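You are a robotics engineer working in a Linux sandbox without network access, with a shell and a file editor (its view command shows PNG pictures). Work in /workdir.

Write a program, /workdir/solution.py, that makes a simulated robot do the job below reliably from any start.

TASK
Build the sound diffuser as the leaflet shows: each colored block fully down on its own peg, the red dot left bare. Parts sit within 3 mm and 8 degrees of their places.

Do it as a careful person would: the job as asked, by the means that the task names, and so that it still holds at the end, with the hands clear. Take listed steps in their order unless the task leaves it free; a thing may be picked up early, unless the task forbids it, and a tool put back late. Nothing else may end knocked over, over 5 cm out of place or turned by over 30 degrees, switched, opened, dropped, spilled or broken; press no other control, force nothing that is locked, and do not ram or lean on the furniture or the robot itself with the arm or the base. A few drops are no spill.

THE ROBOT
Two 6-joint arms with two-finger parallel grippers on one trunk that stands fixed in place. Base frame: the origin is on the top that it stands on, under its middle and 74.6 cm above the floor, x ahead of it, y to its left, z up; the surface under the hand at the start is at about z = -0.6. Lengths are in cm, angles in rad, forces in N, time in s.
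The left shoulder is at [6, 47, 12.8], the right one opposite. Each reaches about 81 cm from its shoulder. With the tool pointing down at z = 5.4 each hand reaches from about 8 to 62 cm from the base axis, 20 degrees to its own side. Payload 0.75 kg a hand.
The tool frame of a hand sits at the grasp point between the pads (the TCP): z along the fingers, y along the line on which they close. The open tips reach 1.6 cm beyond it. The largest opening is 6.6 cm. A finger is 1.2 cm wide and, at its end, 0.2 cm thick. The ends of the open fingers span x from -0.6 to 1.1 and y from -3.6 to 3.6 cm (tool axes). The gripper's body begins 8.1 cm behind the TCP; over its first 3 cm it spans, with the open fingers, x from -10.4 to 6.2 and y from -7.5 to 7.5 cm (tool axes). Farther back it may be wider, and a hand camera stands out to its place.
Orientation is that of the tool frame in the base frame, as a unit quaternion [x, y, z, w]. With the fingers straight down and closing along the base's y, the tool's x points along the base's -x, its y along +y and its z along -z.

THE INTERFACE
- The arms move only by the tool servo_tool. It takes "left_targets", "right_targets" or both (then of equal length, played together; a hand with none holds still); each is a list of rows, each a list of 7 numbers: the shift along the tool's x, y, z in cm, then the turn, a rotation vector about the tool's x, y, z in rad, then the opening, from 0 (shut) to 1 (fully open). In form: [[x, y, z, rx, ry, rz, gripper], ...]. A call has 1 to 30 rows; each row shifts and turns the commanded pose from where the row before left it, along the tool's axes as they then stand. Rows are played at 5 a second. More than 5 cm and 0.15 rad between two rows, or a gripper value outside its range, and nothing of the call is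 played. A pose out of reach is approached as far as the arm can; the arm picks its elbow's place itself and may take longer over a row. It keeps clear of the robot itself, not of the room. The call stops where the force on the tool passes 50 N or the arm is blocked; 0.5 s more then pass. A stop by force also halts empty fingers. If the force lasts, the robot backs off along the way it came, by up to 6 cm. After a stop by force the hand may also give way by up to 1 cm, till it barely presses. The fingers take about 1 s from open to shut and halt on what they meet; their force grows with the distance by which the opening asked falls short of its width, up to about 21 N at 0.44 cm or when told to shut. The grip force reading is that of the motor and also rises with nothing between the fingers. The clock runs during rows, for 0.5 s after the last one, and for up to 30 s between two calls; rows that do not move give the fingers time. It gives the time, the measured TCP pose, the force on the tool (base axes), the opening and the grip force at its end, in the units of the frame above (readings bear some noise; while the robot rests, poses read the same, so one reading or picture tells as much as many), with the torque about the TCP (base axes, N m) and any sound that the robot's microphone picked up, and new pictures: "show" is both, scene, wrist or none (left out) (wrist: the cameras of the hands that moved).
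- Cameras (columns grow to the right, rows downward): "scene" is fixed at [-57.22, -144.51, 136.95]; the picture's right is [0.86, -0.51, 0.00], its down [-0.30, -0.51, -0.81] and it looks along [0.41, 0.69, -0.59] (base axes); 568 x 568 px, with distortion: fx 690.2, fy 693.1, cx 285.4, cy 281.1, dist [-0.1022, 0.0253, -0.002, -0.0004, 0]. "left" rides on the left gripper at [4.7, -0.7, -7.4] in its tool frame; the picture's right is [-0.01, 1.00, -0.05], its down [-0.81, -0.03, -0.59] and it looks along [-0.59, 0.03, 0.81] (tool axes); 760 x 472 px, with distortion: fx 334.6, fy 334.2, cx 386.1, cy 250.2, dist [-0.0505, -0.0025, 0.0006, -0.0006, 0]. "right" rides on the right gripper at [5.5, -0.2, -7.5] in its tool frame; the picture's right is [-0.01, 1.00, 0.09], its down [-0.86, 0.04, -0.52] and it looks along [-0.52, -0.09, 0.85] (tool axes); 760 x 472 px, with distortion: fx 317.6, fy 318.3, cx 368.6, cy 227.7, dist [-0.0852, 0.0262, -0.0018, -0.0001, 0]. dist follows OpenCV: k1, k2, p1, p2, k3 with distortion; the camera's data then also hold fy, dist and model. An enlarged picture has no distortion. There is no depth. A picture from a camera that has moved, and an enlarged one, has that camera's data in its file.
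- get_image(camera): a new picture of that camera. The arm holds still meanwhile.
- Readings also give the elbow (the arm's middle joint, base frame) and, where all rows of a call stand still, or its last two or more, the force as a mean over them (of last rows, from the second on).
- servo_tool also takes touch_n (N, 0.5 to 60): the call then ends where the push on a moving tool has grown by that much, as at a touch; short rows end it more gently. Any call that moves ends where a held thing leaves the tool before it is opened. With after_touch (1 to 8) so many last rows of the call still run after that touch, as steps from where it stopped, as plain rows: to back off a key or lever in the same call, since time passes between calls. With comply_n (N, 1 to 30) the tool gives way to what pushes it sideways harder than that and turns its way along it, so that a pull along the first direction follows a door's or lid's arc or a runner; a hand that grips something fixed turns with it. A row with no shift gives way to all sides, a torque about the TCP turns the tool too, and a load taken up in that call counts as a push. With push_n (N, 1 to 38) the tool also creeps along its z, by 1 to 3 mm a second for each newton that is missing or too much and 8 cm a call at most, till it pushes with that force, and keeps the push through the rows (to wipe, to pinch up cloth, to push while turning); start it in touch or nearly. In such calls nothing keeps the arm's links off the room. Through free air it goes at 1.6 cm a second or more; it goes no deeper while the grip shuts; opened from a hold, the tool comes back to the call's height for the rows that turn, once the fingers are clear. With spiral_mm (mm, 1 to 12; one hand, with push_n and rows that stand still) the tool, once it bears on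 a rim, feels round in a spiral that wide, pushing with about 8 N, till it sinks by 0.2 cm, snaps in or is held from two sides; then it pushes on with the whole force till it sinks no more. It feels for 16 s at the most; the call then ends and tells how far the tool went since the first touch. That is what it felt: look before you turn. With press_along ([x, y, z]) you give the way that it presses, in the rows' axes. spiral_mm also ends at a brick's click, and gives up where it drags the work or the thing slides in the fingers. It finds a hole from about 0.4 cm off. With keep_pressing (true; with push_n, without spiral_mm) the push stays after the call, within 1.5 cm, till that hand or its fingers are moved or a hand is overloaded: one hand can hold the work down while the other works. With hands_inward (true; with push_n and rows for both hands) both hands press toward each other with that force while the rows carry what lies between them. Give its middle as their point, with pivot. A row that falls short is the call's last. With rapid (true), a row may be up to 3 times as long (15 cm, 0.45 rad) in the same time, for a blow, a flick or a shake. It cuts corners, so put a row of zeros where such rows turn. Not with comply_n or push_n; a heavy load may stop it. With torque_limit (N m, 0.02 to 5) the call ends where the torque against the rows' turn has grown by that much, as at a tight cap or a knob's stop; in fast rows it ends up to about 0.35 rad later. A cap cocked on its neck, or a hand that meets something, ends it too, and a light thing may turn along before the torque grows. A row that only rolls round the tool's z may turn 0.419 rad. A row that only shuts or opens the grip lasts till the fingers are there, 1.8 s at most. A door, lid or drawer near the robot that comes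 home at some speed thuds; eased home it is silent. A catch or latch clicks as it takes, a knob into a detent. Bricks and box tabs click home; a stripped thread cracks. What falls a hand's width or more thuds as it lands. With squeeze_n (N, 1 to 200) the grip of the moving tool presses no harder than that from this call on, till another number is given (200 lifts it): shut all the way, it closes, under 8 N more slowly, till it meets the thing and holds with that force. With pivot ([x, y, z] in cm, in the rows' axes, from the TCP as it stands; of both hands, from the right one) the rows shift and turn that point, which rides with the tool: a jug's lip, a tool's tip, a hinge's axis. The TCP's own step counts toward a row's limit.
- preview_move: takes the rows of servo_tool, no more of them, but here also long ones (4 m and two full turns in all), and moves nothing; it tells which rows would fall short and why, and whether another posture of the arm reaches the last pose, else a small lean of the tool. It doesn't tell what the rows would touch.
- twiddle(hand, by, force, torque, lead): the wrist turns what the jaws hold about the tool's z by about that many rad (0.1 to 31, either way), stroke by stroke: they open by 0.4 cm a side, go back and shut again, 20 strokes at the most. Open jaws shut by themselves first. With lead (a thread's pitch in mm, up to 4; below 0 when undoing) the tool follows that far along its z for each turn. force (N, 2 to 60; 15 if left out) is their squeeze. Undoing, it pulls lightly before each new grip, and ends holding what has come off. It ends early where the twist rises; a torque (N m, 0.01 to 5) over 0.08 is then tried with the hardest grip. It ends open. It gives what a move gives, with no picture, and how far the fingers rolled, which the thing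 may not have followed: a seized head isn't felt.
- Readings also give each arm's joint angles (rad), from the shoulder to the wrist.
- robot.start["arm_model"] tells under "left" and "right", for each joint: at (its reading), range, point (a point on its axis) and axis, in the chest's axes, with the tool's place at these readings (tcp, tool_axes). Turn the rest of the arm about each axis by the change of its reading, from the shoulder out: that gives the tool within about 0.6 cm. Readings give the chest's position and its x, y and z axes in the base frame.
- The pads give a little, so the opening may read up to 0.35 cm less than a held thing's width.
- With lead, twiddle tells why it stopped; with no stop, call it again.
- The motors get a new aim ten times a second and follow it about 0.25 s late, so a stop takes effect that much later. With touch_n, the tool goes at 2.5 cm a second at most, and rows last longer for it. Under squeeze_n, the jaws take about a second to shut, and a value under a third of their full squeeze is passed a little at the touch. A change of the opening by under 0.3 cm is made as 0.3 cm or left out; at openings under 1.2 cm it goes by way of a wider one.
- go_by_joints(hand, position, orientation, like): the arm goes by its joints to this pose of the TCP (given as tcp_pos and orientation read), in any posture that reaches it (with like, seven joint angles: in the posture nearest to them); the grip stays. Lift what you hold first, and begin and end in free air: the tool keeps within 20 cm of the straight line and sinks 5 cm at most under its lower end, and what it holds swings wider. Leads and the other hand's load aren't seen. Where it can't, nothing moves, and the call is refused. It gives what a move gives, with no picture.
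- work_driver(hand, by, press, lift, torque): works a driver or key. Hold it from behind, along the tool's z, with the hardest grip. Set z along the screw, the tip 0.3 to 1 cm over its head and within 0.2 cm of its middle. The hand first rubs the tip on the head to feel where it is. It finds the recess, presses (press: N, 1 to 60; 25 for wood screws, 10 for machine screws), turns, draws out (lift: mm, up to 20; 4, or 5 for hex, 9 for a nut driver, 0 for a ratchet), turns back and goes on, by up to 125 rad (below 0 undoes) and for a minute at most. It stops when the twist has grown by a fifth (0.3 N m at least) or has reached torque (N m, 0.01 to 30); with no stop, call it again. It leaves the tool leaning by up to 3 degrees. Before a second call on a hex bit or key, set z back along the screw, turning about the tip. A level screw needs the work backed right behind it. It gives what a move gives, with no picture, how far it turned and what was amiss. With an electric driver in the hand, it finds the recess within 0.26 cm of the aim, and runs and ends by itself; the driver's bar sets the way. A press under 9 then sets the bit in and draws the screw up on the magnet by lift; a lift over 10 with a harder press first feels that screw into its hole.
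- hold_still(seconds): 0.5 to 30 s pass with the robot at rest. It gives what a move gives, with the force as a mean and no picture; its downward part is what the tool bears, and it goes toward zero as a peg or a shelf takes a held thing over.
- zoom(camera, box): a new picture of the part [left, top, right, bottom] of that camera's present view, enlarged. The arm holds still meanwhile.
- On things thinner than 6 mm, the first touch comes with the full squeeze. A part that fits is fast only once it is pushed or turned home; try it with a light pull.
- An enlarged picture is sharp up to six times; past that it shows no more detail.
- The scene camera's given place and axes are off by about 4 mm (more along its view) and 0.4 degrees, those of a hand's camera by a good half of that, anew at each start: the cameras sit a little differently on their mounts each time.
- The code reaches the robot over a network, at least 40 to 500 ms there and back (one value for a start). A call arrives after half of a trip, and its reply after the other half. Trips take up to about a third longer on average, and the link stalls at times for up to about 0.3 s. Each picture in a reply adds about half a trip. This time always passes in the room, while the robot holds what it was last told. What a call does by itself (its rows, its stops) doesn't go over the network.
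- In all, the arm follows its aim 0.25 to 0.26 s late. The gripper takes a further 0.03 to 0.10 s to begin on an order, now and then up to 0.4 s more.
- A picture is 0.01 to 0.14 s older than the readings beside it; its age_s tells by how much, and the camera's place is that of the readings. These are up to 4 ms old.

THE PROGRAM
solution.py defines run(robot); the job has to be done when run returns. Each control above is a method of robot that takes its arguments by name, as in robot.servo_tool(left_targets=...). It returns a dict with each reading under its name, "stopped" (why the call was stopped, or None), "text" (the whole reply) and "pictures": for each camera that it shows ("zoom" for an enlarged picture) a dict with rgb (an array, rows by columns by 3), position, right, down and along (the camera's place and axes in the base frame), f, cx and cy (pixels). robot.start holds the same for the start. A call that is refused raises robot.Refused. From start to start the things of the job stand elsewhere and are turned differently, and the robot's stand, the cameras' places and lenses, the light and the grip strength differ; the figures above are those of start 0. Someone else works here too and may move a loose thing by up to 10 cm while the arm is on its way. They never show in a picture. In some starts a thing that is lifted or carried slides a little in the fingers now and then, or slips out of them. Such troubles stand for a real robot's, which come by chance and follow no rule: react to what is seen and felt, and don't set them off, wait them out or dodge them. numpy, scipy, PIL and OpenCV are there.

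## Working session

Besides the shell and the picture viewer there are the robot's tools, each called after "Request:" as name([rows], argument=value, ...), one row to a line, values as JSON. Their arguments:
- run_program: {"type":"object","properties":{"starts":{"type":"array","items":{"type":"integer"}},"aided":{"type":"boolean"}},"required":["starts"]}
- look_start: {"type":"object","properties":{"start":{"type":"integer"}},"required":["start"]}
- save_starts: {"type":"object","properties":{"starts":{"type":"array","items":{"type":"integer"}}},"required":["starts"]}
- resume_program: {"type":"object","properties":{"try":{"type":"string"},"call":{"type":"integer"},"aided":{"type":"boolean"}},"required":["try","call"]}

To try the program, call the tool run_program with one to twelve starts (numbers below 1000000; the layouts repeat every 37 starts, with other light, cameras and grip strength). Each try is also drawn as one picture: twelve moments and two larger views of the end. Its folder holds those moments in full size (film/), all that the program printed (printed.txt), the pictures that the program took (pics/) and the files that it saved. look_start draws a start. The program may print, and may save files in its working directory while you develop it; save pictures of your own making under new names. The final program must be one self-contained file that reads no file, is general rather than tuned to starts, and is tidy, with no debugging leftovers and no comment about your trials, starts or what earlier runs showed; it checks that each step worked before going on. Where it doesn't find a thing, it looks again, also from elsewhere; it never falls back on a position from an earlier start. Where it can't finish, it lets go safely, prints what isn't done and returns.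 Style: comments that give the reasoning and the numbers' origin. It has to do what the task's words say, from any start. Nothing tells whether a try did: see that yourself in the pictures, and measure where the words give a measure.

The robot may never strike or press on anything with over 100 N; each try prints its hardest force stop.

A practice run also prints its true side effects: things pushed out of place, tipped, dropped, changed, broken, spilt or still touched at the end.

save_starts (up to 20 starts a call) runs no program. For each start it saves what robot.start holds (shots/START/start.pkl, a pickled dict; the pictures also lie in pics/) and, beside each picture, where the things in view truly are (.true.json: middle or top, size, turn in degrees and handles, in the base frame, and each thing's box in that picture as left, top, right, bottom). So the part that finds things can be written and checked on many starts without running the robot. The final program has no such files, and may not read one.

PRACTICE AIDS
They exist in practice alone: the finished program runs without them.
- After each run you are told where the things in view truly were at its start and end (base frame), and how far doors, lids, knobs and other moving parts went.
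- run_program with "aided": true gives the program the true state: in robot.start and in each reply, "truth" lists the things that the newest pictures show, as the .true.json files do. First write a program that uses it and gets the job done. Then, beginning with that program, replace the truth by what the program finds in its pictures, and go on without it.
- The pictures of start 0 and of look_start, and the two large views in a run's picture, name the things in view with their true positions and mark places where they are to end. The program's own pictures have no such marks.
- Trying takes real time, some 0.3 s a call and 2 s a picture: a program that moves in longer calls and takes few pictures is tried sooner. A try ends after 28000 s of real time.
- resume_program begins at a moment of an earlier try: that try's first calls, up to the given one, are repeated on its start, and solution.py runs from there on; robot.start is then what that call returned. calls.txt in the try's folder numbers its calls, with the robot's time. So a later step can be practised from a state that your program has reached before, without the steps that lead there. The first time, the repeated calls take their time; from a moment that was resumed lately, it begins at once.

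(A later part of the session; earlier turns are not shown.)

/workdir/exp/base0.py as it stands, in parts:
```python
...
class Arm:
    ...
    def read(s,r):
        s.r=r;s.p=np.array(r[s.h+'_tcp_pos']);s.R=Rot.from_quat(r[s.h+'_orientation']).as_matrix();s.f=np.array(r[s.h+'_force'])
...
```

```bash
cd /workdir && cat > tmp/h3.py <<'E'
import glob,re,numpy as np,sys
n=0
for f in sorted(glob.glob('/workdir/runs/0*/trace.txt')):
    if f.split('/')[-2][:3]<sys.argv[1]: continue
    L=open(f).read().splitlines();s=None
    for i,l in enumerate(L):
        if l.startswith('WORLD'): s=float(l.split()[2])
        if l.startswith('  push') and 'off[' in L[i-1]:
            P=np.array([[float(x) for x in t.split('/')] for t in l.split() if t.count('/')==2]);n+=1
            m=P[:,1]>=6
            if m.any() and P[m][0,0]>1.2*s-0.65: print(f.split('/')[-2],L[i-1].split()[0],'peg %.2f'%(1.2*s),L[i-1][L[i-1].find('off['):],l[:150],'|',*[x[:60] for x in L[i+1:i+4] if 'onpeg' in x])
print(n)
E
python3 tmp/h3.py 013; grep -n 'PEG' src/20_shapes.py; grep -c 'missed the peg' runs/0*/trace.txt | grep -v ':0'
```

```text
013_start18 v22 peg 1.11 off[-0.01 -0.12 0.88 -0.4 -0.1 -0.13]   push 0.74/4/8 0.71/9/11 0.60/14/18 0.44/18/20 0.34/22/26 0.07/26/36 -0.11/27/43 -0.10/-5/4 drift 0.20 0.7 stopped in row 1 (right hand): the force o |
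013_start18 v30 peg 1.11 off[ 0.01 0.04 0.85 0. 0.08 -0.44]   push 0.87/5/10 0.86/10/15 0.34/12/19 0.16/16/20 0.06/18/29 0.02/21/31 drift 0.09 0.5  |
013_start18 v37 peg 1.11 off[ 0.06 0.02 0.8 0.24 -0.45 -0.29]   push 0.77/5/9 0.75/10/16 0.55/14/16 0.19/18/26 0.18/21/25 0.16/24/31 0.08/26/35 -0.06/29/39 -0.28/31/36 -0.55/33/37 drift 0.39 1.2  |
013_start4 v46 peg 1.20 off[ 0.08 -0.01 1.03 1.08 -0.02 -0.1 ]   push 0.99/5/18 0.98/10/22 0.22/7/15 0.11/9/16 -0.02/11/21 -0.03/13/22 drift 0.33 0.9  |
013_start4 v73 peg 1.20 off[ 0. -0.18 1.02 -0.18 -0.07 -0.5 ]   push 0.85/4/8 0.71/8/13 0.57/13/19 0.39/17/23 -0.06/19/26 -0.06/22/32 drift 0.42 1.3  |
013_start6 v29 peg 1.20 off[ 0.11 0.04 1.2 0.19 -0.11 0.08]   push 0.88/3/7 0.70/7/10 0.12/9/10 0.05/12/19 0.04/15/20 drift 0.13 1.0  |
013_start6 v36 peg 1.20 off[ 0.01 0.12 0.99 0.13 -0.74 0.38]   push 0.81/4/8 0.58/7/14 0.22/10/14 0.02/12/18 0.02/15/20 drift 0.18 0.7  |
013_start6 v45 peg 1.20 off[-0.01 -0. 0.86 0.1 -0.38 -0.12]   push 0.86/5/11 0.64/9/14 0.48/13/17 0.08/15/21 -0.01/17/23 -0.02/20/29 drift 0.05 0.4  |
013_start6 v68 peg 1.20 off[ 0.07 0.13 1.35 0.44 -0.28 0.33]   push 0.94/3/6 0.78/7/11 0.54/10/17 0.09/13/14 0.07/15/27 drift 0.35 1.1  |
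013_start6 v88 peg 1.20 off[ 0. 0.11 0.94 0.28 0.54 -0. ]   push 0.95/5/9 0.68/8/15 0.41/12/12 0.05/15/21 0.04/18/21 drift 0.15 0.8  |
015_start1 v53 peg 1.12 off[-0.03 -0.03 0.83 0.19 0.77 0.25]   push 0.61/6/9 0.29/9/11 0.05/12/15 -0.06/16/21 -0.28/17/24 -0.29/20/24 -0.61/21/25 drift 0.35 0.9 False  |   onpeg True [ 0.05 0.03 0.13 -0.54 -4.27 0.18]
015_start18 v22 peg 1.11 off[-0.03 0.01 0.8 -0.02 0.31 -0.19]   push 0.66/5/8 0.58/9/14 0.47/14/19 0.38/16/18 0.34/19/22 0.17/21/22 0.07/24/29 0.03/26/33 -0.02/29/35 drift 0.18 0.6 False  |   onpeg True [-0.01 0.04 0.26 6.5 -1.26 0.13]
015_start18 v31 peg 1.11 off[ 0.03 -0.03 0.85 -0.2 0.42 0.5 ]   push 0.75/5/11 0.51/9/12 0.22/13/16 0.09/15/17 0.08/18/21 0.08/21/29 drift 0.08 0.4 True  |   onpeg True [-0.01 0.01 0.09 0.26 -0.1 0.18]
015_start18 v39 peg 1.11 off[ 0.03 0.01 0.79 -0.21 -0.01 -0.12]   push 0.72/5/7 0.65/10/15 0.42/14/15 0.24/16/22 0.22/19/22 0.16/22/34 -0.23/24/34 -0.39/26/36 drift 0.34 1.0 False  |   onpeg True [-0.17 -0.09 1.18 3.04 0.98 -0.42]
015_start18 v56 peg 1.11 off[ 0.09 -0.05 0.95 -0.08 -0.05 -0.28]   push 0.88/6/10 0.77/11/13 0.71/15/19 0.67/18/21 0.59/21/23 0.55/23/28 0.50/26/30 0.19/27/31 drift 0.29 0.7 False  |   onpeg True [ 0.05 0.07 0.23 -0.55 -5.72 -0.07]
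015_start18 v65 peg 1.11 off[-0.03 0.01 0.8 -0.05 0.17 -0.09]   push 0.75/6/13 0.52/9/14 0.04/11/16 0.02/16/26 0.01/18/30 drift 0.04 0.4 True  |   onpeg True [-0. 0.02 0.03 0.14 0.01 0.22]
015_start18 v78 peg 1.11 off[ 0.02 -0.03 0.75 0.3 0.05 -0.15]   push 0.70/5/8 0.55/9/10 0.24/13/14 0.08/15/24 0.05/18/29 0.04/21/31 drift 0.33 1.2 True  |   onpeg True [-0.02 0.04 0.17 6.1 -0.65 0.17]
015_start18 v87 peg 1.11 off[-0.02 0.03 0.83 -0.2 -0.31 -0.03]   push 0.80/6/6 0.69/10/12 0.56/15/15 0.45/17/19 0.09/18/22 0.06/21/23 0.05/24/25 drift 0.21 0.6 True  |   onpeg True [-0.03 0.04 0.21 1.02 -3.87 -0.01]
015_start18 v96 peg 1.11 off[-0.07 0. 0.86 -0.26 -0.15 -0.08]   push 0.82/6/11 0.80/11/15 0.33/13/16 0.26/16/24 0.04/18/29 0.03/21/31 -0.00/24/30 drift 0.23 0.7 True  |   onpeg True [-0. -0.04 0.07 -0.27 -1.97 0.21]
015_start18 v105 peg 1.11 off[ 0.01 -0.05 0.83 0.22 -0.1 0.02]   push 0.79/6/12 0.70/10/15 0.54/14/18 0.39/17/24 0.20/19/25 0.07/21/26 0.03/24/31 0.03/27/34 drift 0.31 0.7 True  |   onpeg True [-0.02 -0.05 0.07 -1.05 -2.12 0.43]
015_start18 v114 peg 1.11 off[-0.01 -0.02 0.87 -0.06 0.07 -0.03]   push 0.75/5/8 0.64/10/17 0.49/14/20 0.37/17/19 0.27/19/23 0.13/22/28 0.02/24/31 -0.01/27/37 drift 0.35 1.0 False  |   onpeg True [-0.05 0.01 0.11 3.31 0.05 -0.3 ]
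015_start18 v124 peg 1.11 off[-0.09 0.14 0.8 0.34 0.24 0.08]   push 0.84/6/-0 0.84/11/12 0.83/16/16 0.74/19/18 0.62/21/14 0.52/23/16 0.49/26/23 0.47/29/23 drift 0.15 0.5 False  |   onpeg True [-0.04 0.05 0.49 -0.67 -0.1 -0.26]
015_start18 v141 peg 1.11 off[-0. -0.14 0.92 -0.12 0.24 -0.28]   push 0.79/6/7 0.68/10/16 0.53/14/21 0.39/17/25 0.27/19/24 -0.02/21/30 -0.03/24/34 -0.05/27/37 drift 0.44 0.8 True  |   onpeg True [ 0.11 -0.01 0.07 -0.37 -2.22 -0. ]
015_start18 v155 peg 1.11 off[ 0.04 -0.07 0.92 -0.06 0.21 0.09]   push 0.71/5/7 0.60/10/18 0.52/14/22 0.40/17/26 0.31/19/22 0.16/21/27 0.00/23/31 -0.08/26/31 -0.09/29/38 drift 0.33 0.9 False  |   onpeg True [ 0.09 0.02 0.01 -0.15 -1.78 -0.58]
015_start4 v22 peg 1.20 off[ 0.11 -0.03 0.99 0.05 0.01 0.04]   push 0.84/5/8 0.67/9/16 0.56/14/20 0.55/17/18 0.10/17/17 0.05/20/28 0.03/23/29 drift 0.24 0.7 True  |   onpeg True [-0.04 0.01 0.03 -0.31 0.06 0.09]
015_start4 v30 peg 1.20 off[-0.05 -0.04 0.89 -0.14 0.06 -0.06]   push 0.89/6/13 0.51/8/12 0.16/11/17 0.04/15/22 0.00/18/25 -0.01/21/26 drift 0.10 0.5 True  |   onpeg True [-0.03 0.02 0.05 -0.18 0.39 0. ]
015_start4 v49 peg 1.20 off[-0.01 0.07 0.87 0.38 -0.16 0.03]   push 0.82/5/12 0.60/9/15 0.42/13/15 0.28/15/20 -0.04/16/21 -0.04/19/22 -0.06/22/27 drift 0.17 0.6 True  |   onpeg True [-0.05 0.01 0. 0.14 -0.02 -0.06]
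015_start4 v67 peg 1.20 off[ 0.06 -0.01 0.86 -0.1 -0.35 0.09]   push 0.85/6/10 0.74/10/12 0.61/14/17 0.32/15/21 0.32/18/27 0.03/19/28 -0.01/22/35 -0.04/24/36 drift 0.37 1.0 True  |   onpeg True [-0.04 0.07 0.05 -1.69 -0.21 0.12]
015_start4 v100 peg 1.20 off[ 0.01 0.05 0.81 0.2 0.13 -0.13]   push 0.80/5/11 0.70/10/16 0.60/14/19 0.45/16/22 0.36/18/25 0.23/21/27 -0.04/22/26 -0.04/25/34 -0.11/27/37 drift 0.36 0.8 True  |   onpeg True [ 0.03 0.03 0.04 0.23 -2.26 -0.23]
015_start4 v117 peg 1.20 off[ 0.06 -0.01 0.96 -0.01 -0.09 -0.07]   push 0.86/6/10 0.63/9/14 0.40/13/18 0.13/14/21 0.11/17/25 0.11/20/26 drift 0.30 0.9 True  |   onpeg True [-0.1 0.16 0.14 -1.27 0.4 0.14]
015_start4 v135 peg 1.20 off[ 0.01 0.1 0.81 0.56 -0.18 0.23]   push 0.79/5/7 0.78/10/12 0.33/14/15 0.12/16/23 -0.02/18/26 -0.06/21/29 -0.08/24/32 drift 0.33 0.8 True  |   onpeg True [ 0.04 -0.07 -0.01 0.83 0.91 -0.36]
015_start4 v149 peg 1.20 off[ 0.13 -0.05 0.86 0.21 -0.64 0.07]   push 0.79/6/13 0.76/11/16 0.63/15/19 0.57/17/24 0.43/19/28 0.39/22/28 0.29/24/30 0.01/25/29 -0.09/27/36 drift 0.24 0.7 False  |   onpeg True [ 0.01 0.01 -0.01 -0.51 -1.12 -0.02]
015_start6 v29 peg 1.17 off[-0.02 -0.02 0.86 0.4 -0.05 0.11]   push 0.86/6/13 0.85/11/21 0.38/12/17 0.26/14/16 0.04/15/20 0.03/18/20 0.01/21/27 drift 0.09 0.4 True  |   onpeg True [-0.03 0.06 0.03 0.24 -0.45 0.06]
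015_start6 v52 peg 1.17 off[-0.06 -0.05 0.91 -0.46 0.08 -0.3 ]   push 0.84/6/10 0.83/10/14 0.33/12/16 0.10/14/18 0.04/16/22 -0.01/19/22 -0.02/22/28 drift 0.08 0.7 True  |   onpeg True [ 0.02 0.03 0.03 -0.03 0.01 0.6 ]
015_start6 v88 peg 1.17 off[-0.12 -0.08 0.82 -0.12 -0.07 0.33]   push 0.88/6/10 0.53/9/16 0.01/12/14 0.01/17/25 -0.03/19/32 drift 0.10 0.7 True  |   onpeg True [-0.03 -0.04 -0.02 0.1 0.1 0.07]
015_start6 v96 peg 1.17 off[-0.03 -0.05 0.84 -0.11 0.48 0.23]   push 0.85/6/12 0.62/9/17 0.51/14/17 0.42/16/21 0.08/17/24 0.06/20/28 -0.24/21/33 -0.36/24/30 drift 0.18 0.8 False  |   onpeg True [-0.03 -0.04 0. -0.09 0.52 0.04]
015_start6 v104 peg 1.17 off[-0.2 0.12 0.99 0.37 0.63 0.41]   push 0.79/5/5 0.61/9/17 0.29/13/18 0.10/15/24 0.09/18/21 0.03/20/24 -0.01/23/32 -0.01/26/32 drift 0.25 0.8 True  |   onpeg True [-0.04 0.15 0.07 1.05 0.09 -0.07]
015_start6 v112 peg 1.17 off[ 0.04 0.17 1.14 -0.03 -0.52 0.29]   push 0.85/6/4 0.86/11/4 0.82/16/6 0.75/18/10 0.49/20/12 0.39/22/20 0.13/24/19 0.08/26/25 -0.05/28/28 drift 0.42 1.0 False  |   onpeg True [ 0.04 -0.08 0.01 -0.9 -0.18 0.02]
015_start6 v129 peg 1.17 off[ 0.01 0.01 0.88 -0.4 -0.23 0.06]   push 0.81/5/10 0.69/9/18 0.55/13/20 0.52/16/24 0.22/16/26 0.09/18/29 0.07/21/29 -0.23/21/33 -0.38/23/34 drift 0.14 0.3 False  |   onpeg True [ 0.02 0.02 0.05 -0.16 0.11 -0.34]
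015_start6 v138 peg 1.17 off[ 0.03 -0.13 0.87 -0.09 0. -0.04]   push 0.79/5/12 0.77/10/13 0.18/12/14 -0.00/14/20 -0.02/17/24 -0.09/19/26 -0.10/22/27 -0.11/25/25 drift 0.36 0.8 True  |   onpeg True [-0.05 0.03 0.03 -0.36 -0.78 -0.01]
016_start10 v35 peg 1.21 off[ 0.07 -0.1 0.92 -0.01 -0.21 0.42]   push 0.85/6/12 0.23/7/11 0.11/11/17 0.01/15/24 -0.01/18/28 drift 0.16 1.5 True  |   onpeg True [ 0.01 -0. 0.02 0.19 -0.38 0.95]
016_start10 v156 peg 1.21 off[ 0.1 0.03 0.88 0.2 -0.43 -0.03]   push 0.85/6/13 0.46/8/8 0.16/10/12 0.00/14/20 -0.04/17/21 drift 0.17 0.9 True  |   onpeg True [ 0.01 0.02 -0.06 0.06 0.08 -0.58]
016_start10 v164 peg 1.21 off[0.08 0.05 0.83 0.01 0.03 0.26]   push 0.73/5/9 0.59/8/12 0.37/11/14 0.04/13/16 0.04/16/17 drift 0.13 0.5 True  |   onpeg True [-0.03 0.02 0.03 -0.27 -0.42 0.18]
016_start11 v22 peg 1.15 off[ 0.15 -0.14 0.95 -0.32 0.01 -0.05]   push 0.96/7/14 0.51/8/14 0.16/10/14 0.06/14/17 0.04/17/26 drift 0.17 0.4 True  |   onpeg True [-0.04 0.02 0.02 -0.15 -0.02 0.09]
016_start11 v42 peg 1.15 off[ 0.08 0.11 0.84 0.2 -0.05 -0.16]   push 0.72/5/9 0.68/10/13 0.62/15/16 0.40/17/23 0.29/20/26 0.20/22/26 0.19/25/35 drift 0.34 0.7 False  |   onpeg True [-0.13 -0.03 0.32 8.76 2.09 0.03]
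016_start11 v52 peg 1.15 off[ 0.06 -0.06 0.88 0.05 0.17 -0.09]   push 0.84/6/17 0.35/7/11 0.14/11/11 0.04/15/21 0.03/18/23 drift 0.11 0.7 True  |   onpeg True [-0.03 0.05 0.08 -0.19 -0.04 0.08]
016_start11 v59 peg 1.15 off[ 0.08 -0.01 0.84 0.03 -0.23 -0.04]   push 0.78/5/10 0.62/10/13 0.52/14/17 0.46/17/17 0.36/19/21 -0.01/20/22 -0.02/23/28 drift 0.12 0.6 True  |   onpeg True [ 0.02 -0. -0. -0.04 -1.32 -0.14]
016_start11 v82 peg 1.15 off[ 0.07 -0.08 0.85 0.35 0.26 -0.2 ]   push 0.85/7/17 0.84/11/24 0.12/9/15 0.01/13/25 0.01/16/27 drift 0.11 0.7 True  |   onpeg True [ 0.02 -0.06 0.03 0.46 -0.01 0.11]
016_start11 v92 peg 1.15 off[ 0.08 0.19 1.1 0.54 -0.41 -0.03]   push 0.74/5/2 0.71/10/8 0.18/13/15 0.09/16/20 0.09/19/25 drift 0.24 0.9 True  |   onpeg True [-0.04 -0.18 0.14 0.77 0.23 -0.15]
016_start11 v113 peg 1.15 off[-0.09 -0.15 0.91 -1.44 -0.07 0.08]   push 0.83/6/10 0.84/11/14 0.80/16/19 0.79/19/21 -0.03/17/20 -0.05/19/27 drift 0.17 1.3 True  |   onpeg True [-0.04 0.04 0.02 -0.47 0.02 -0.2 ]
016_start11 v121 peg 1.15 off[-0.05 -0.07 0.87 -0.1 0.62 -0.13]   push 0.87/6/18 0.37/8/14 0.07/11/17 0.04/15/23 drift 0.06 0.4 True  |   onpeg True [-0.05 0.03 0.03 0.19 0.14 -0. ]
016_start11 v157 peg 1.15 off[-0.04 -0.04 0.95 0.1 -0.1 0.11]   push 0.70/5/8 0.53/9/12 0.12/11/15 0.07/16/22 0.06/19/28 drift 0.11 0.6 True  |   onpeg True [ 0.08 0.06 0.08 0.14 -1.59 -0.04]
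016_start12 v37 peg 1.13 off[-0.01 -0.03 0.82 0.08 1.01 -0.07]   push 0.67/5/11 0.67/10/17 0.50/14/18 0.38/16/23 0.33/19/22 0.27/21/24 0.23/24/27 drift 0.11 0.5 False  |   onpeg True [ 0.02 0.03 0.26 -0.05 -0.5 0.04]
016_start12 v45 peg 1.13 off[ 0.03 -0.04 0.85 -0.1 0.11 0.17]   push 0.85/6/16 0.84/11/24 0.43/12/22 0.16/13/20 0.04/14/24 0.02/17/31 drift 0.05 0.5 True  |   onpeg True [-0. 0.03 0.02 0.02 0.29 0.08]
016_start12 v78 peg 1.13 off[ 0.04 -0.02 0.81 -0.2 -0.39 0.12]   push 0.77/6/9 0.67/10/14 0.50/14/19 0.35/16/21 0.06/18/21 0.03/21/22 drift 0.08 0.7 True  |   onpeg True [-0. -0.02 0.04 -0.05 -0.1 -0.22]
016_start12 v86 peg 1.13 off[ 0.03 -0.04 0.74 -0.18 -0.2 -0.09]   push 0.75/5/13 0.49/8/15 0.09/10/15 0.03/15/27 drift 0.07 0.4 True  |   onpeg True [-0.01 -0. 0. 0.28 0.27 0.46]
016_start12 v104 peg 1.13 off[-0.07 0.04 0.81 0.31 0.37 -0.02]   push 0.64/5/9 0.51/9/16 0.40/14/17 0.28/16/21 0.04/18/25 0.00/21/31 drift 0.11 0.6 True  |   onpeg True [-0.1 -0.05 0.06 0.12 -0.47 0.08]
016_start12 v139 peg 1.13 off[-0.02 -0.03 0.9 -0.06 0.25 -0.23]   push 0.79/6/10 0.78/11/16 0.37/14/16 0.03/15/17 0.03/18/24 drift 0.06 0.4 True  |   onpeg True [-0.05 -0. 0.06 -0.01 -0.83 0.03]
016_start12 v162 peg 1.13 off[ 0.01 0.03 0.82 0.06 0.13 -0.37]   push 0.84/6/10 0.58/9/12 0.43/13/14 0.19/15/18 0.05/17/23 0.05/20/26 drift 0.16 0.7 True  |   onpeg True [-0.11 0.04 0.03 -0.03 -0.78 0.08]
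016_start12 v175 peg 1.13 off[-0.06 -0.07 0.81 -0.07 0.23 0.02]   push 0.70/5/10 0.65/10/12 0.62/15/16 0.55/17/18 0.44/19/20 0.43/22/26 0.19/23/27 0.09/26/32 drift 0.26 0.9 False  |   onpeg True [ 0.05 0.04 0.12 -0.22 -0.05 -0.26]
016_start12 v183 peg 1.13 off[ 0.02 0. 0.85 0.33 -0.3 -0.15]   push 0.83/6/10 0.60/9/13 0.26/13/16 0.13/15/22 0.03/18/28 0.00/20/32 drift 0.53 1.0 True  |   onpeg True [-0.01 -0.05 0.1 -2.82 0.06 0.22]
016_start12 v200 peg 1.13 off[-0.2 -0.1 0.99 -0.23 0.52 -0.05]   push 0.90/6/4 0.86/11/9 0.83/15/11 0.81/18/14 0.20/19/17 0.01/22/28 0.01/25/27 drift 0.49 1.5 True  |   onpeg True [-0.01 0.03 0.11 3.52 0.06 -0.64]
016_start12 v219 peg 1.13 off[-0.06 -0.03 0.82 0.06 0.26 0.25]   push 0.67/5/15 0.59/9/16 0.46/13/24 0.40/16/27 0.35/19/27 0.04/19/26 -0.03/22/30 -0.12/24/34 drift 0.13 0.5 False  |   onpeg True [ 0.07 -0.02 -0.05 -0.19 -0.02 -0.54]
016_start2 v22 peg 1.17 off[-0.09 0.05 0.91 -0.1 0.27 0.04]   push 0.85/6/10 0.52/9/14 0.29/12/19 0.07/14/16 0.05/16/21 drift 0.03 0.3 True  |   onpeg True [-0.02 0.03 0.08 0.33 -0.49 -0.12]
016_start2 v52 peg 1.17 off[ 0.01 -0.04 0.96 0.12 -0.67 -0.13]   push 0.89/6/10 0.89/11/16 0.61/15/19 0.56/17/24 0.28/19/25 0.11/21/28 -0.01/23/31 -0.06/26/33 drift 0.28 0.9 True  |   onpeg True [-0.01 0.02 0.28 3.37 -6.33 -0.04]
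016_start2 v89 peg 1.17 off[ 0.14 0.02 1.3 0.16 -0.21 -0.13]   push 0.84/6/11 0.65/10/16 0.41/13/20 0.24/15/24 -0.13/16/24 drift 0.23 0.8 False  |   onpeg True [-0.02 -0.06 0.33 -2.67 7.59 -0.34]
016_start2 v98 peg 1.17 off[-0.02 -0.04 0.87 0.06 0.34 -0.05]   push 0.77/5/12 0.60/9/13 0.23/12/17 0.05/15/23 -0.10/17/26 -0.10/20/27 drift 0.07 0.4 True  |   onpeg True [-0.02 0.01 0.03 -0.12 0.08 0.1 ]
016_start3 v22 peg 1.27 off[ 0.04 -0.02 0.89 -0.11 -0.08 0.05]   push 0.91/6/13 0.73/9/17 0.58/13/22 0.47/15/24 0.26/15/24 0.12/17/23 0.04/19/28 -0.24/20/25 drift 0.07 0.4 False  |   onpeg True [-0.02 0.02 -0.01 0.03 0.04 0.07]
016_start3 v38 peg 1.27 off[-0.06 0.01 0.9 -0.3 0.29 0.09]   push 0.91/6/9 0.73/10/19 0.66/14/22 0.53/16/21 0.28/18/24 0.11/20/23 -0.10/22/29 -0.37/23/30 drift 0.39 0.9 False  |   onpeg True [ 0.03 0.03 0.47 1.45 -9.69 -0.07]
016_start3 v61 peg 1.27 off[ 0. -0.04 0.88 -0.35 0.32 -0.43]   push 0.93/5/10 0.82/10/14 0.74/14/19 0.53/16/20 0.24/18/24 0.22/21/25 -0.09/22/30 -0.24/24/33 drift 0.48 0.7 False  |   onpeg True [-0.11 0. 0.41 0.19 -8.82 -0.1 ]
016_start3 v70 peg 1.27 off[ 0.01 -0.02 0.93 -0.03 -0.34 -0.22]   push 0.92/6/6 0.79/10/12 0.62/14/19 0.51/17/19 0.40/19/21 0.37/22/31 0.36/25/35 drift 0.20 1.1 False  |   onpeg True [-0.22 -0.02 0.45 0.01 -0.92 0.92]
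016_start3 v79 peg 1.27 off[ 0.06 -0.03 0.96 -0.14 0.13 -0.01]   push 0.86/5/11 0.86/10/13 0.53/13/17 0.22/15/23 0.01/17/25 -0.04/19/26 drift 0.47 1.1 True  |   onpeg True [-0.01 0.04 0.24 6.46 0.85 -0.16]
016_start3 v88 peg 1.27 off[ 0.12 -0.04 1. 0.13 0.12 -0.03]   push 0.88/5/9 0.83/10/12 0.68/14/20 0.64/17/22 0.57/19/26 0.48/22/27 0.13/22/30 -0.23/23/30 drift 0.43 1.1 False  |   onpeg True [-0.01 -0.04 0.39 -7.14 0.26 0.12]
< truncated lines 74-121 >
...drift 0.28 0.8 False  |   onpeg True [-0.05 -0.01 0.04 -0.23 -1.77 -0.01]
025_start1002 v136 peg 1.27 off[-0.02 0.06 0.92 0.19 -0.01 -0.16]   push 0.90/6/10 0.67/9/16 0.62/14/18 0.52/16/20 0.26/17/22 0.10/19/23 0.05/21/34 drift 0.23 0.9 True  |   onpeg True [ 0. 0.03 0.06 -0.78 -0.21 -0.15]
025_start1002 v146 peg 1.27 off[ 0.01 -0.05 0.94 -0.13 -0.08 0.09]   push 0.95/6/11 0.95/11/13 0.72/14/16 0.68/17/21 0.57/20/24 0.27/21/24 0.10/23/33 drift 0.26 1.1 False  |   onpeg True [-0.04 -0. 0.08 -1.75 0.41 0.14]
025_start1002 v158 peg 1.27 off[ 0.04 -0.02 0.92 0.21 0.08 -0.25]   push 0.80/5/13 0.72/9/16 0.57/13/18 0.48/16/23 0.32/18/22 0.04/19/24 0.03/22/33 drift 0.23 0.7 True  |   onpeg True [-0.04 0.02 0.02 -1.32 0.1 0.09]
025_start1002 v178 peg 1.27 off[ 0.01 -0.01 0.89 0.07 0.15 -0.24]   push 0.81/5/10 0.77/10/15 0.50/13/17 0.50/16/22 0.48/19/22 0.30/20/23 -0.01/21/28 -0.01/24/31 drift 0.27 0.8 True  |   onpeg True [-0.03 -0.02 -0. -1.82 -0.12 0.04]
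025_start1002 v193 peg 1.27 off[ 0.11 0.16 0.87 0.61 -0.24 -0.22]   push 0.72/6/5 0.37/9/12 -0.06/12/17 -0.06/15/22 drift 0.32 0.9 True  |   onpeg True [ 0.03 0.02 0.14 1.62 0.33 -0.05]
025_start1052 v22 peg 1.14 off[ 0.09 0.01 0.89 -0.56 -0.36 -0.05]   push 0.68/5/8 0.58/9/12 0.10/12/15 0.02/15/24 0.00/17/29 drift 0.42 1.2 True  |   onpeg True [-0.03 -0.03 0.02 0.11 -0.04 0.2 ]
025_start1052 v29 peg 1.14 off[ 0.08 0.05 0.89 0.85 -0.14 -0.04]   push 0.76/5/10 0.67/10/14 0.53/14/18 0.23/16/24 -0.01/19/29 -0.07/21/35 drift 0.36 1.5 False  |   onpeg True [-0.03 -0.02 0.03 -0.09 -0.02 -0.14]
025_start1052 v84 peg 1.14 off[-0.02 -0.03 0.79 -0.07 0.02 -0.03]   push 0.77/6/11 0.60/9/15 0.48/13/17 0.19/14/17 0.04/16/22 0.03/19/27 drift 0.15 0.7 True  |   onpeg True [-0. 0.04 0.02 0.15 0.13 -0.06]
025_start1052 v93 peg 1.14 off[ 0.11 -0.1 0.9 -0.14 -0.26 0.05]   push 0.79/6/8 0.54/9/13 0.10/11/14 -0.01/15/19 -0.01/18/27 drift 0.29 0.9 True  |   onpeg True [ 0. 0.02 0.03 -0.19 0.11 -0.24]
025_start1052 v102 peg 1.14 off[ 0.11 -0.03 0.86 0.53 -0.24 -0.15]   push 0.59/4/13 0.54/9/17 0.34/12/19 0.08/15/21 0.01/17/27 -0.01/20/27 drift 0.11 0.5 True  |   onpeg True [-0.01 0.07 0.03 0.1 -0.03 -0.02]
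025_start1052 v111 peg 1.14 off[ 0.07 0.02 0.82 0.07 -0.25 -0.14]   push 0.81/6/9 0.58/10/13 0.38/13/17 0.01/14/20 -0.01/17/23 drift 0.14 0.8 True  |   onpeg True [-0.03 0. 0.04 -0.22 -0.31 0.02]
025_start1052 v132 peg 1.14 off[ 0.01 0.01 0.81 0.09 -0.03 0.09]   push 0.60/4/12 0.54/9/16 0.31/12/20 0.01/14/25 0.01/17/24 drift 0.06 0.3 True  |   onpeg True [-0. 0.02 0.06 -0.12 0.11 -0.09]
025_start1052 v158 peg 1.14 off[ 0.02 0.1 0.82 0.16 -0.05 -0.07]   push 0.77/5/11 0.50/9/14 0.06/13/14 0.05/15/26 drift 0.40 1.3 True  |   onpeg True [-0.02 -0.01 0.15 3.23 0.05 0.2 ]
025_start1062 v130 peg 1.12 off[ 0.09 -0.12 1.12 -0.07 -0.38 -0.42]   push 1.12/8/12 1.09/13/18 1.01/15/20 0.96/18/23 0.91/21/30 0.64/22/28 0.30/22/30 -0.16/22/29 drift 0.62 1.0 False  |   onpeg True [-0.05 0.05 -1.22 1.84 1.01 0.59]
025_start1079 v37 peg 1.17 off[ 0.14 -0.2 1.06 -0.5 -0.4 -0.32]   push 0.71/5/8 0.55/8/15 0.49/13/18 0.45/15/17 0.39/18/20 0.30/20/20 0.06/21/22 0.00/23/24 drift 0.05 0.4 True  |   onpeg True [-0.03 0.03 0.05 0.02 0.39 -0.33]
025_start1079 v45 peg 1.17 off[ 0.08 0.14 0.91 -0.09 -0.11 0.1 ]   push 0.82/6/10 0.40/8/9 0.15/11/14 -0.01/15/18 -0.03/18/22 drift 0.08 0.6 True  |   onpeg True [-0.23 -0.14 0.01 -2.75 3.4 0.14]
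025_start1079 v59 peg 1.17 off[ 0.03 0.06 0.83 0.17 -0. -0.03]   push 0.76/5/11 0.60/9/13 0.47/13/17 0.36/15/21 0.23/18/20 -0.01/19/22 -0.07/22/28 drift 0.11 0.4 True  |   onpeg True [-0.05 -0. -0.01 -0.08 -0.05 0.63]
025_start1079 v67 peg 1.17 off[-0.06 0.03 0.85 0.04 -0.07 0.21]   push 0.77/5/10 0.57/9/15 0.23/11/20 -0.05/14/20 -0.05/17/28 drift 0.05 0.3 True  |   onpeg True [ 0. 0.02 -0.01 0.13 -0.01 -0.06]
025_start1079 v76 peg 1.17 off[ 0.02 0.08 0.87 0.24 -0.12 0.07]   push 0.84/6/10 0.70/10/15 0.55/14/17 0.48/16/22 0.39/18/23 0.17/19/24 -0.03/21/26 -0.04/24/34 drift 0.07 0.4 True  |   onpeg True [-0.02 0.04 0.02 0.24 -0.11 -0.2 ]
025_start1079 v84 peg 1.17 off[ 0.09 0.09 0.81 0.07 -0.34 0.02]   push 0.82/6/9 0.59/10/12 0.51/14/17 0.37/16/21 0.27/19/21 0.03/21/27 0.03/24/30 drift 0.13 0.7 True  |   onpeg True [-0. -0.04 0.01 0.18 -0.35 -0.72]
025_start1079 v93 peg 1.17 off[-0.06 0.02 0.84 0.15 0.15 0.14]   push 0.82/6/11 0.68/10/15 0.55/14/19 0.22/15/20 0.02/17/24 0.02/20/26 drift 0.17 0.5 True  |   onpeg True [-0.01 -0.04 -0.01 0.02 0.05 -0.06]
025_start1079 v113 peg 1.17 off[ 0.04 0. 0.86 -0.02 0.36 0.1 ]   push 0.73/5/13 0.70/10/15 0.57/14/13 0.46/17/16 0.09/18/25 0.08/21/24 drift 0.16 0.6 True  |   onpeg True [ 0.02 -0.04 0.06 0.03 -0.03 0.02]
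025_start1079 v125 peg 1.17 off[ 0.01 0.03 0.82 0.03 -0.28 0.27]   push 0.75/5/11 0.59/9/7 0.32/13/15 0.07/14/16 0.07/17/18 drift 0.12 0.4 True  |   onpeg True [-0.03 -0.05 0.04 0.01 0.23 -0.06]
025_start1079 v136 peg 1.17 off[ 0.08 -0.05 0.89 0.26 -0.02 -0.06]   push 0.66/5/9 0.60/9/11 0.44/13/14 0.40/16/18 0.16/17/20 -0.08/18/24 -0.09/21/26 drift 0.09 0.6 True  |   onpeg True [-0.06 0.02 0.02 -0.25 0.1 -0.29]
025_start1079 v174 peg 1.17 off[ 0.13 0.08 0.92 0.32 -0.24 0.24]   push 0.74/5/8 0.57/9/13 0.40/13/15 0.19/14/18 -0.02/15/20 -0.08/18/21 -0.08/21/28 drift 0.18 0.6 True  |   onpeg True [-0.03 0.02 0.01 0.07 0.06 0.21]
025_start1079 v189 peg 1.17 off[ 0.08 -0.06 1.06 -0.33 0.02 0.11]   push 0.78/5/2 0.67/9/12 0.51/14/16 0.26/15/20 -0.05/16/23 -0.05/19/27 drift 0.11 0.5 True  |   onpeg True [ 0.02 0.02 -0.03 -0.12 -0.46 0.08]
025_start1092 v22 peg 1.23 off[ 0.06 -0.04 0.9 0.02 -0.11 -0.11]   push 0.89/6/10 0.85/11/16 0.72/15/19 0.56/16/20 0.35/17/22 0.18/19/26 0.10/21/30 0.07/24/36 drift 0.44 1.0 True  |   onpeg True [ -0.07 -0.03 0.52 -11.75 2.02 0.14]
025_start1092 v30 peg 1.23 off[ 0.03 -0.05 0.89 -0.09 -0.25 -0.13]   push 0.91/6/10 0.73/10/16 0.59/14/22 0.37/15/25 0.04/16/25 -0.36/17/22 drift 0.10 0.4 False  |   onpeg True [-0.03 0.02 0.04 -0.29 0.2 -0.25]
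025_start1092 v38 peg 1.23 off[-0.04 -0.07 0.91 -0.05 0.15 -0.02]   push 0.76/5/11 0.62/9/14 0.45/13/18 0.34/16/22 0.07/17/22 -0.04/20/24 -0.14/22/32 drift 0.28 0.7 False  |   onpeg True [-0.15 0.03 0.13 0.01 -1.44 -0.28]
025_start1092 v48 peg 1.23 off[ 0.04 -0.03 0.88 0.1 -0.03 0.24]   push 0.83/5/14 0.74/10/14 0.57/14/19 0.25/15/21 0.07/17/25 -0.01/20/31 -0.04/23/35 drift 0.54 1.1 True  |   onpeg True [ 0.11 -0. 0.58 -1.22 -12.39 -0.03]
025_start1092 v57 peg 1.23 off[-0.03 0.08 0.94 0.49 0.41 0.08]   push 0.91/6/7 0.80/10/18 0.60/14/18 0.38/16/22 -0.09/17/26 -0.86/17/21 drift 0.53 1.6 False  |   onpeg True [-0. 0.08 0.58 10.58 -0.29 -0.02]
025_start1092 v77 peg 1.23 off[ 0.06 0.07 0.94 0.11 0.04 -0.02]   push 0.72/5/14 0.65/9/12 0.45/13/19 0.07/14/20 -0.05/16/24 -0.44/17/19 drift 0.36 1.2 False  |   onpeg True [-0.01 0. 0.1 3.02 -0.33 0.08]
025_start1092 v87 peg 1.23 off[ 0.02 0.02 0.92 0.2 -0.05 -0.01]   push 0.84/5/15 0.71/10/13 0.37/13/17 0.29/16/25 -0.17/17/24 drift 0.60 1.1 False  |   onpeg True [ 0.13 0.02 0.5 0.05 -10.71 0.04]
025_start1092 v111 peg 1.23 off[ 0.1 0.03 0.88 0.11 -0.38 -0.05]   push 0.81/5/5 0.69/10/12 0.48/13/20 0.45/16/21 0.23/18/24 -0.14/19/24 drift 0.34 1.1 False  |   onpeg True [ 0.04 0. 0.09 -1.24 -2.25 0.16]
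025_start1092 v122 peg 1.23 off[ 0.1 -0.03 0.89 0.16 -0.02 -0.03]   push 0.82/5/13 0.71/10/13 0.48/13/21 0.45/16/24 0.31/18/24 -0.21/18/27 drift 0.49 1.0 False  |   onpeg True [-0.04 0.12 0.49 -0.09 -3.41 -0.01]
025_start1092 v154 peg 1.23 off[ 0.08 0.03 0.84 0.07 -0.07 -0.32]   push 0.75/5/11 0.68/9/14 0.56/13/22 0.45/15/22 0.23/17/22 0.00/18/25 -0.25/19/28 drift 0.07 0.4 False  |   onpeg True [-0.02 0.03 0.02 -0.31 -0.23 0.06]
025_start1092 v172 peg 1.23 off[ 0.12 0.01 0.85 0.29 -0.21 -0.37]   push 0.79/5/12 0.63/9/14 0.47/14/19 0.31/16/22 0.15/18/26 -0.55/18/25 drift 0.71 1.5 False  |   onpeg True [-0. -0.02 0.34 0.3 -4.83 -0.1 ]
025_start1092 v195 peg 1.23 off[ 0.05 0.04 0.81 0.07 -0.04 -0.08]   push 0.83/5/10 0.65/9/10 0.58/14/21 0.41/16/25 0.16/17/25 0.02/19/27 -0.48/19/28 drift 0.36 1.2 False  |   onpeg True [ 0.06 0.04 0. 0.06 -2. -0.74]
025_start22 v22 peg 1.29 off[ 0.03 -0.03 0.95 0.52 0.16 0.51]   push 0.78/4/3 0.73/9/16 0.63/13/21 0.54/15/22 0.30/15/23 0.16/17/25 0.07/19/26 -0.14/20/26 drift 0.06 0.4 False  |   onpeg True [-0.04 -0.07 0.15 0.56 0.01 -0.46]
025_start22 v30 peg 1.29 off[-0.07 0.14 1.06 0.09 -0.07 0.02]   push 0.92/5/12 0.82/10/14 0.70/14/17 0.52/16/19 0.33/18/25 0.05/20/22 0.05/23/31 drift 0.36 1.1 True  |   onpeg True [-0.05 0.04 0.44 9.71 0.44 0.11]
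025_start22 v38 peg 1.29 off[ 0.01 0.02 0.95 -0.22 -0.16 -0.4 ]   push 0.90/5/10 0.81/10/13 0.66/14/18 0.41/16/20 0.28/18/27 0.19/21/31 0.11/23/34 drift 0.50 1.0 False  |   onpeg True [ 0.02 -0.01 0.58 -0.6 -12.75 -0.06]
025_start22 v47 peg 1.29 off[ 0.05 0.04 0.98 -0.3 -0.32 0.19]   push 0.98/6/9 0.96/11/15 0.54/13/16 0.34/15/23 0.19/17/25 -0.12/18/22 -0.15/21/31 drift 0.38 0.9 True  |   onpeg True [ 0.04 -0.05 0.49 -1.19 -9.18 0.19]
025_start22 v60 peg 1.29 off[ 0.03 -0. 0.92 -0.07 -0.17 0.1 ]   push 0.89/5/13 0.78/10/15 0.53/14/18 0.45/17/26 -0.41/17/21 drift 0.51 1.7 False  |   onpeg True [-0.03 0.06 0.42 7.36 0.86 -0.05]
025_start22 v70 peg 1.29 off[-0. 0.08 0.96 -0.17 0.1 0.04]   push 0.92/5/10 0.79/10/16 0.67/14/19 0.55/17/23 0.08/18/26 -0.41/18/26 drift 0.54 1.3 False  |   onpeg True [-0.02 0.05 0.43 8.67 0.22 -0.16]
025_start22 v80 peg 1.29 off[ 0.07 -0.04 0.92 0.02 0.04 -0.09]   push 0.85/5/11 0.77/10/10 0.67/14/18 0.59/16/21 0.35/18/25 0.04/19/26 -0.38/19/27 drift 0.66 1.1 False  |   onpeg True [ -0.04 -0.02 0.49 -10.92 0.9 0.02]
025_start22 v91 peg 1.29 off[ 0.05 -0.11 0.99 -0.08 -0.29 0.05]   push 0.91/5/5 0.86/10/12 0.67/14/17 0.38/16/25 0.14/18/23 -0.52/18/23 drift 0.49 1.2 False  |   onpeg True [-0.01 -0.03 0.45 -1.26 -9.32 0.1 ]
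025_start22 v101 peg 1.29 off[0.02 0.07 1.01 0.03 0.3 0.27]   push 0.90/5/12 0.81/10/12 0.66/14/19 0.53/16/22 0.40/19/26 0.23/21/28 -0.46/20/25 drift 0.40 1.3 False  |   onpeg True [ 0.03 -0.02 0.47 -1.22 -3.35 -0.11]
025_start22 v112 peg 1.29 off[-0.04 -0. 0.92 0.15 0.13 0.31]   push 0.86/5/11 0.79/10/17 0.59/14/18 0.42/16/25 0.11/17/23 -0.08/20/27 -0.47/21/28 drift 0.41 0.8 False  |   onpeg True [-0.04 -0.03 0.15 -0.54 -2.65 0.05]
025_start22 v126 peg 1.29 off[ 0.01 0.04 0.87 0.03 0.23 -0.06]   push 0.85/5/11 0.84/10/16 0.59/13/19 0.47/16/20 0.27/17/21 0.09/19/27 -0.29/20/28 drift 0.35 1.0 False  |   onpeg True [-0.04 0.07 0.01 -0.48 -0.88 -0.42]
025_start22 v137 peg 1.29 off[ 0.02 -0.03 0.95 0.18 0.02 0.02]   push 0.88/5/11 0.74/9/17 0.63/14/20 0.56/16/21 0.40/18/23 0.08/19/24 -0.17/20/28 drift 0.47 0.9 False  |   onpeg True [ 0.04 0.06 0.13 0.34 -4.06 -0.38]
025_start22 v149 peg 1.29 off[ 0.04 0.09 0.89 0.37 -0.36 -0.06]   push 0.81/5/11 0.68/9/19 0.65/14/20 0.59/16/23 0.49/18/25 0.19/19/27 -0.04/20/26 -0.40/20/26 drift 0.21 0.8 False  |   onpeg True [-0.02 0.09 0.41 -0.51 0.44 0.48]
025_start22 v161 peg 1.29 off[ 0.02 -0.04 0.93 -0.15 -0.13 0.08]   push 0.91/6/3 0.90/10/8 0.86/15/9 0.85/18/13 0.73/20/12 0.63/23/15 0.58/25/24 drift 0.32 0.7 False  |   onpeg True [-0.05 -0.02 0.59 -2.3 0.18 0.34]
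025_start22 v189 peg 1.29 off[ 0.19 -0.16 1.11 -0.44 -0.52 -0.03]   push 0.79/5/5 0.79/10/13 0.65/14/18 0.43/16/26 0.24/18/26 -0.06/20/26 -0.15/22/26 drift 0.45 1.1 False  |   onpeg True [ 0.08 0.02 0.52 -0.28 -2.17 -0.62]
025_start27 v22 peg 1.15 off[-0.05 -0.02 0.84 -0. 0.4 -0.23]   push 0.84/6/14 0.68/10/19 0.59/14/23 0.53/17/22 0.50/19/25 0.35/21/27 0.22/23/29 -0.01/24/30 drift 0.12 0.5 False  |   onpeg True [-0.06 0.01 0.24 -1.62 0.37 0.01]
025_start27 v31 peg 1.15 off[ 0.03 0.02 0.83 -0.35 -0.06 0.08]   push 0.84/6/11 0.65/9/14 0.62/13/21 0.55/16/22 0.51/18/26 0.31/19/24 0.24/21/27 0.05/21/26 -0.01/24/29 -0.06/26/31 drift 0.09 0.4 True  |   onpeg True [-0.06 0.02 0.03 -0.07 0.01 -0.15]
025_start27 v39 peg 1.15 off[ 0. -0.07 0.84 -0.06 0.2 -0.26]   push 0.81/6/10 0.68/10/13 0.63/15/18 0.55/17/20 0.26/18/22 0.22/21/27 0.20/23/30 0.04/25/31 drift 0.40 0.7 False  |   onpeg True [ 0.03 -0.04 0.47 -3.32 -10.68 0.06]
025_start27 v58 peg 1.15 off[ 0.04 -0.07 0.85 -0.18 0.02 -0.07]   push 0.81/6/8 0.72/10/16 0.61/15/21 0.54/17/24 0.48/20/26 0.29/21/26 0.06/23/29 0.05/26/33 drift 0.36 0.6 True  |   onpeg True [ 0.08 -0.02 0.37 -2.49 -10.05 -0.2 ]
025_start27 v68 peg 1.15 off[ 0.03 -0.03 0.83 -0.19 0.36 -0.06]   push 0.83/6/17 0.83/11/18 0.56/13/19 0.49/16/24 0.46/19/24 0.34/20/25 0.18/22/29 -0.04/23/26 -0.11/25/28 drift 0.12 0.4 False  |   onpeg True [-0.03 0.02 0.08 -0.67 -0.91 0.04]
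025_start27 v77 peg 1.15 off[ 0.03 -0.05 0.78 -0.01 -0. -0.24]   push 0.75/5/13 0.66/10/15 0.54/14/22 0.50/16/25 0.42/18/25 0.21/20/26 -0.06/20/30 -0.27/22/29 drift 0.29 1.1 False  |   onpeg True [ 0.07 -0. 0.18 -1.31 -4.93 0.06]
025_start27 v87 peg 1.15 off[-0.01 0.04 0.8 0.09 0.11 -0.21]   push 0.80/6/14 0.68/10/16 0.58/14/22 0.51/16/22 0.49/19/26 0.28/20/26 0.16/21/29 -0.08/22/29 -0.25/23/30 drift 0.08 0.5 False  |   onpeg True [-0.02 0.02 0.02 -0.05 0.12 0.43]
025_start27 v95 peg 1.15 off[ 0.1 -0.02 0.86 0.03 -0.02 -0.12]   push 0.87/6/8 0.77/10/14 0.39/13/18 0.34/16/23 0.12/18/29 -0.03/20/28 -0.57/20/30 drift 0.65 1.3 False  |   onpeg True [ 0.1 -0.05 0.39 -2.79 -10.1 -0.12]
025_start27 v105 peg 1.15 off[ 0.02 0.04 0.83 0.16 -0.14 0.12]   push 0.82/6/9 0.76/11/13 0.49/14/19 0.48/17/25 0.42/19/29 0.30/22/29 -0.01/23/28 -0.47/23/28 drift 0.43 1.6 False  |   onpeg True [ 0.06 -0.04 0.45 -1.91 -3.62 -0.24]
025_start27 v119 peg 1.15 off[-0.08 -0.06 0.81 0.16 0.28 -0.24]   push 0.79/6/14 0.62/9/20 0.57/14/22 0.45/16/26 0.42/18/26 0.19/19/28 -0.04/21/29 -0.17/22/31 drift 0.18 0.6 False  |   onpeg True [-0.03 0.06 0.07 -0.94 0.18 0.38]
025_start27 v144 peg 1.15 off[ 0.1 -0.09 0.95 -0.07 -0.31 0.04]   push 0.84/6/12 0.70/10/15 0.67/15/19 0.54/17/22 0.49/19/25 0.34/21/28 -0.01/20/28 -0.26/21/28 drift 0.57 1.2 False  |   onpeg True [ 0. -0.06 0.29 -6.06 1.8 0.01]
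025_start27 v157 peg 1.15 off[-0.12 -0.08 0.81 -0.43 0.79 0.13]   push 0.70/5/13 0.63/9/16 0.53/13/21 0.49/16/25 0.40/18/26 0.03/18/25 -0.06/20/29 -0.33/21/28 drift 0.10 0.5 False  |   onpeg True [-0.05 -0.04 -0.05 -0.26 -0.05 -0.32]
025_start27 v170 peg 1.15 off[ 0.22 -0.07 0.8 -0.33 -1.56 0.07]   push 0.69/4/7 0.64/9/13 0.53/13/18 0.46/16/20 0.35/18/27 0.10/20/26 -0.13/21/29 -0.31/23/30 drift 0.17 1.1 False  |   onpeg True [ 0.09 -0.05 0.02 -0.49 -1.58 0.02]
025_start27 v182 peg 1.15 off[ 0.05 -0.14 0.85 0.01 -0.17 0.02]   push 0.83/6/13 0.82/11/17 0.52/14/18 0.39/15/19 0.37/18/25 0.04/18/25 -0.19/19/27 drift 0.37 0.9 False  |   onpeg True [-0.01 -0.14 0.01 -3.27 0.89 0.68]
390
8:PEG, PEG_SHOULDER, PEG_TOP, PEG_HEIGHT = 1.6, 1.0, 1.2, 1.2
11:PEG_CELLS = [cell for cell in CELLS if cell != DOT_CELL]
87:    for cell in PEG_CELLS:
88:        edges += square_prism([(PEG, 0), (PEG, PEG_SHOULDER), (PEG_TOP, PEG_HEIGHT)], cell_place(cell, SLAB))
89:        boxes.append((cell_place(cell, SLAB + PEG_SHOULDER / 2), (PEG / 2, PEG / 2, PEG_SHOULDER / 2)))
runs/013_start4/trace.txt:1
```

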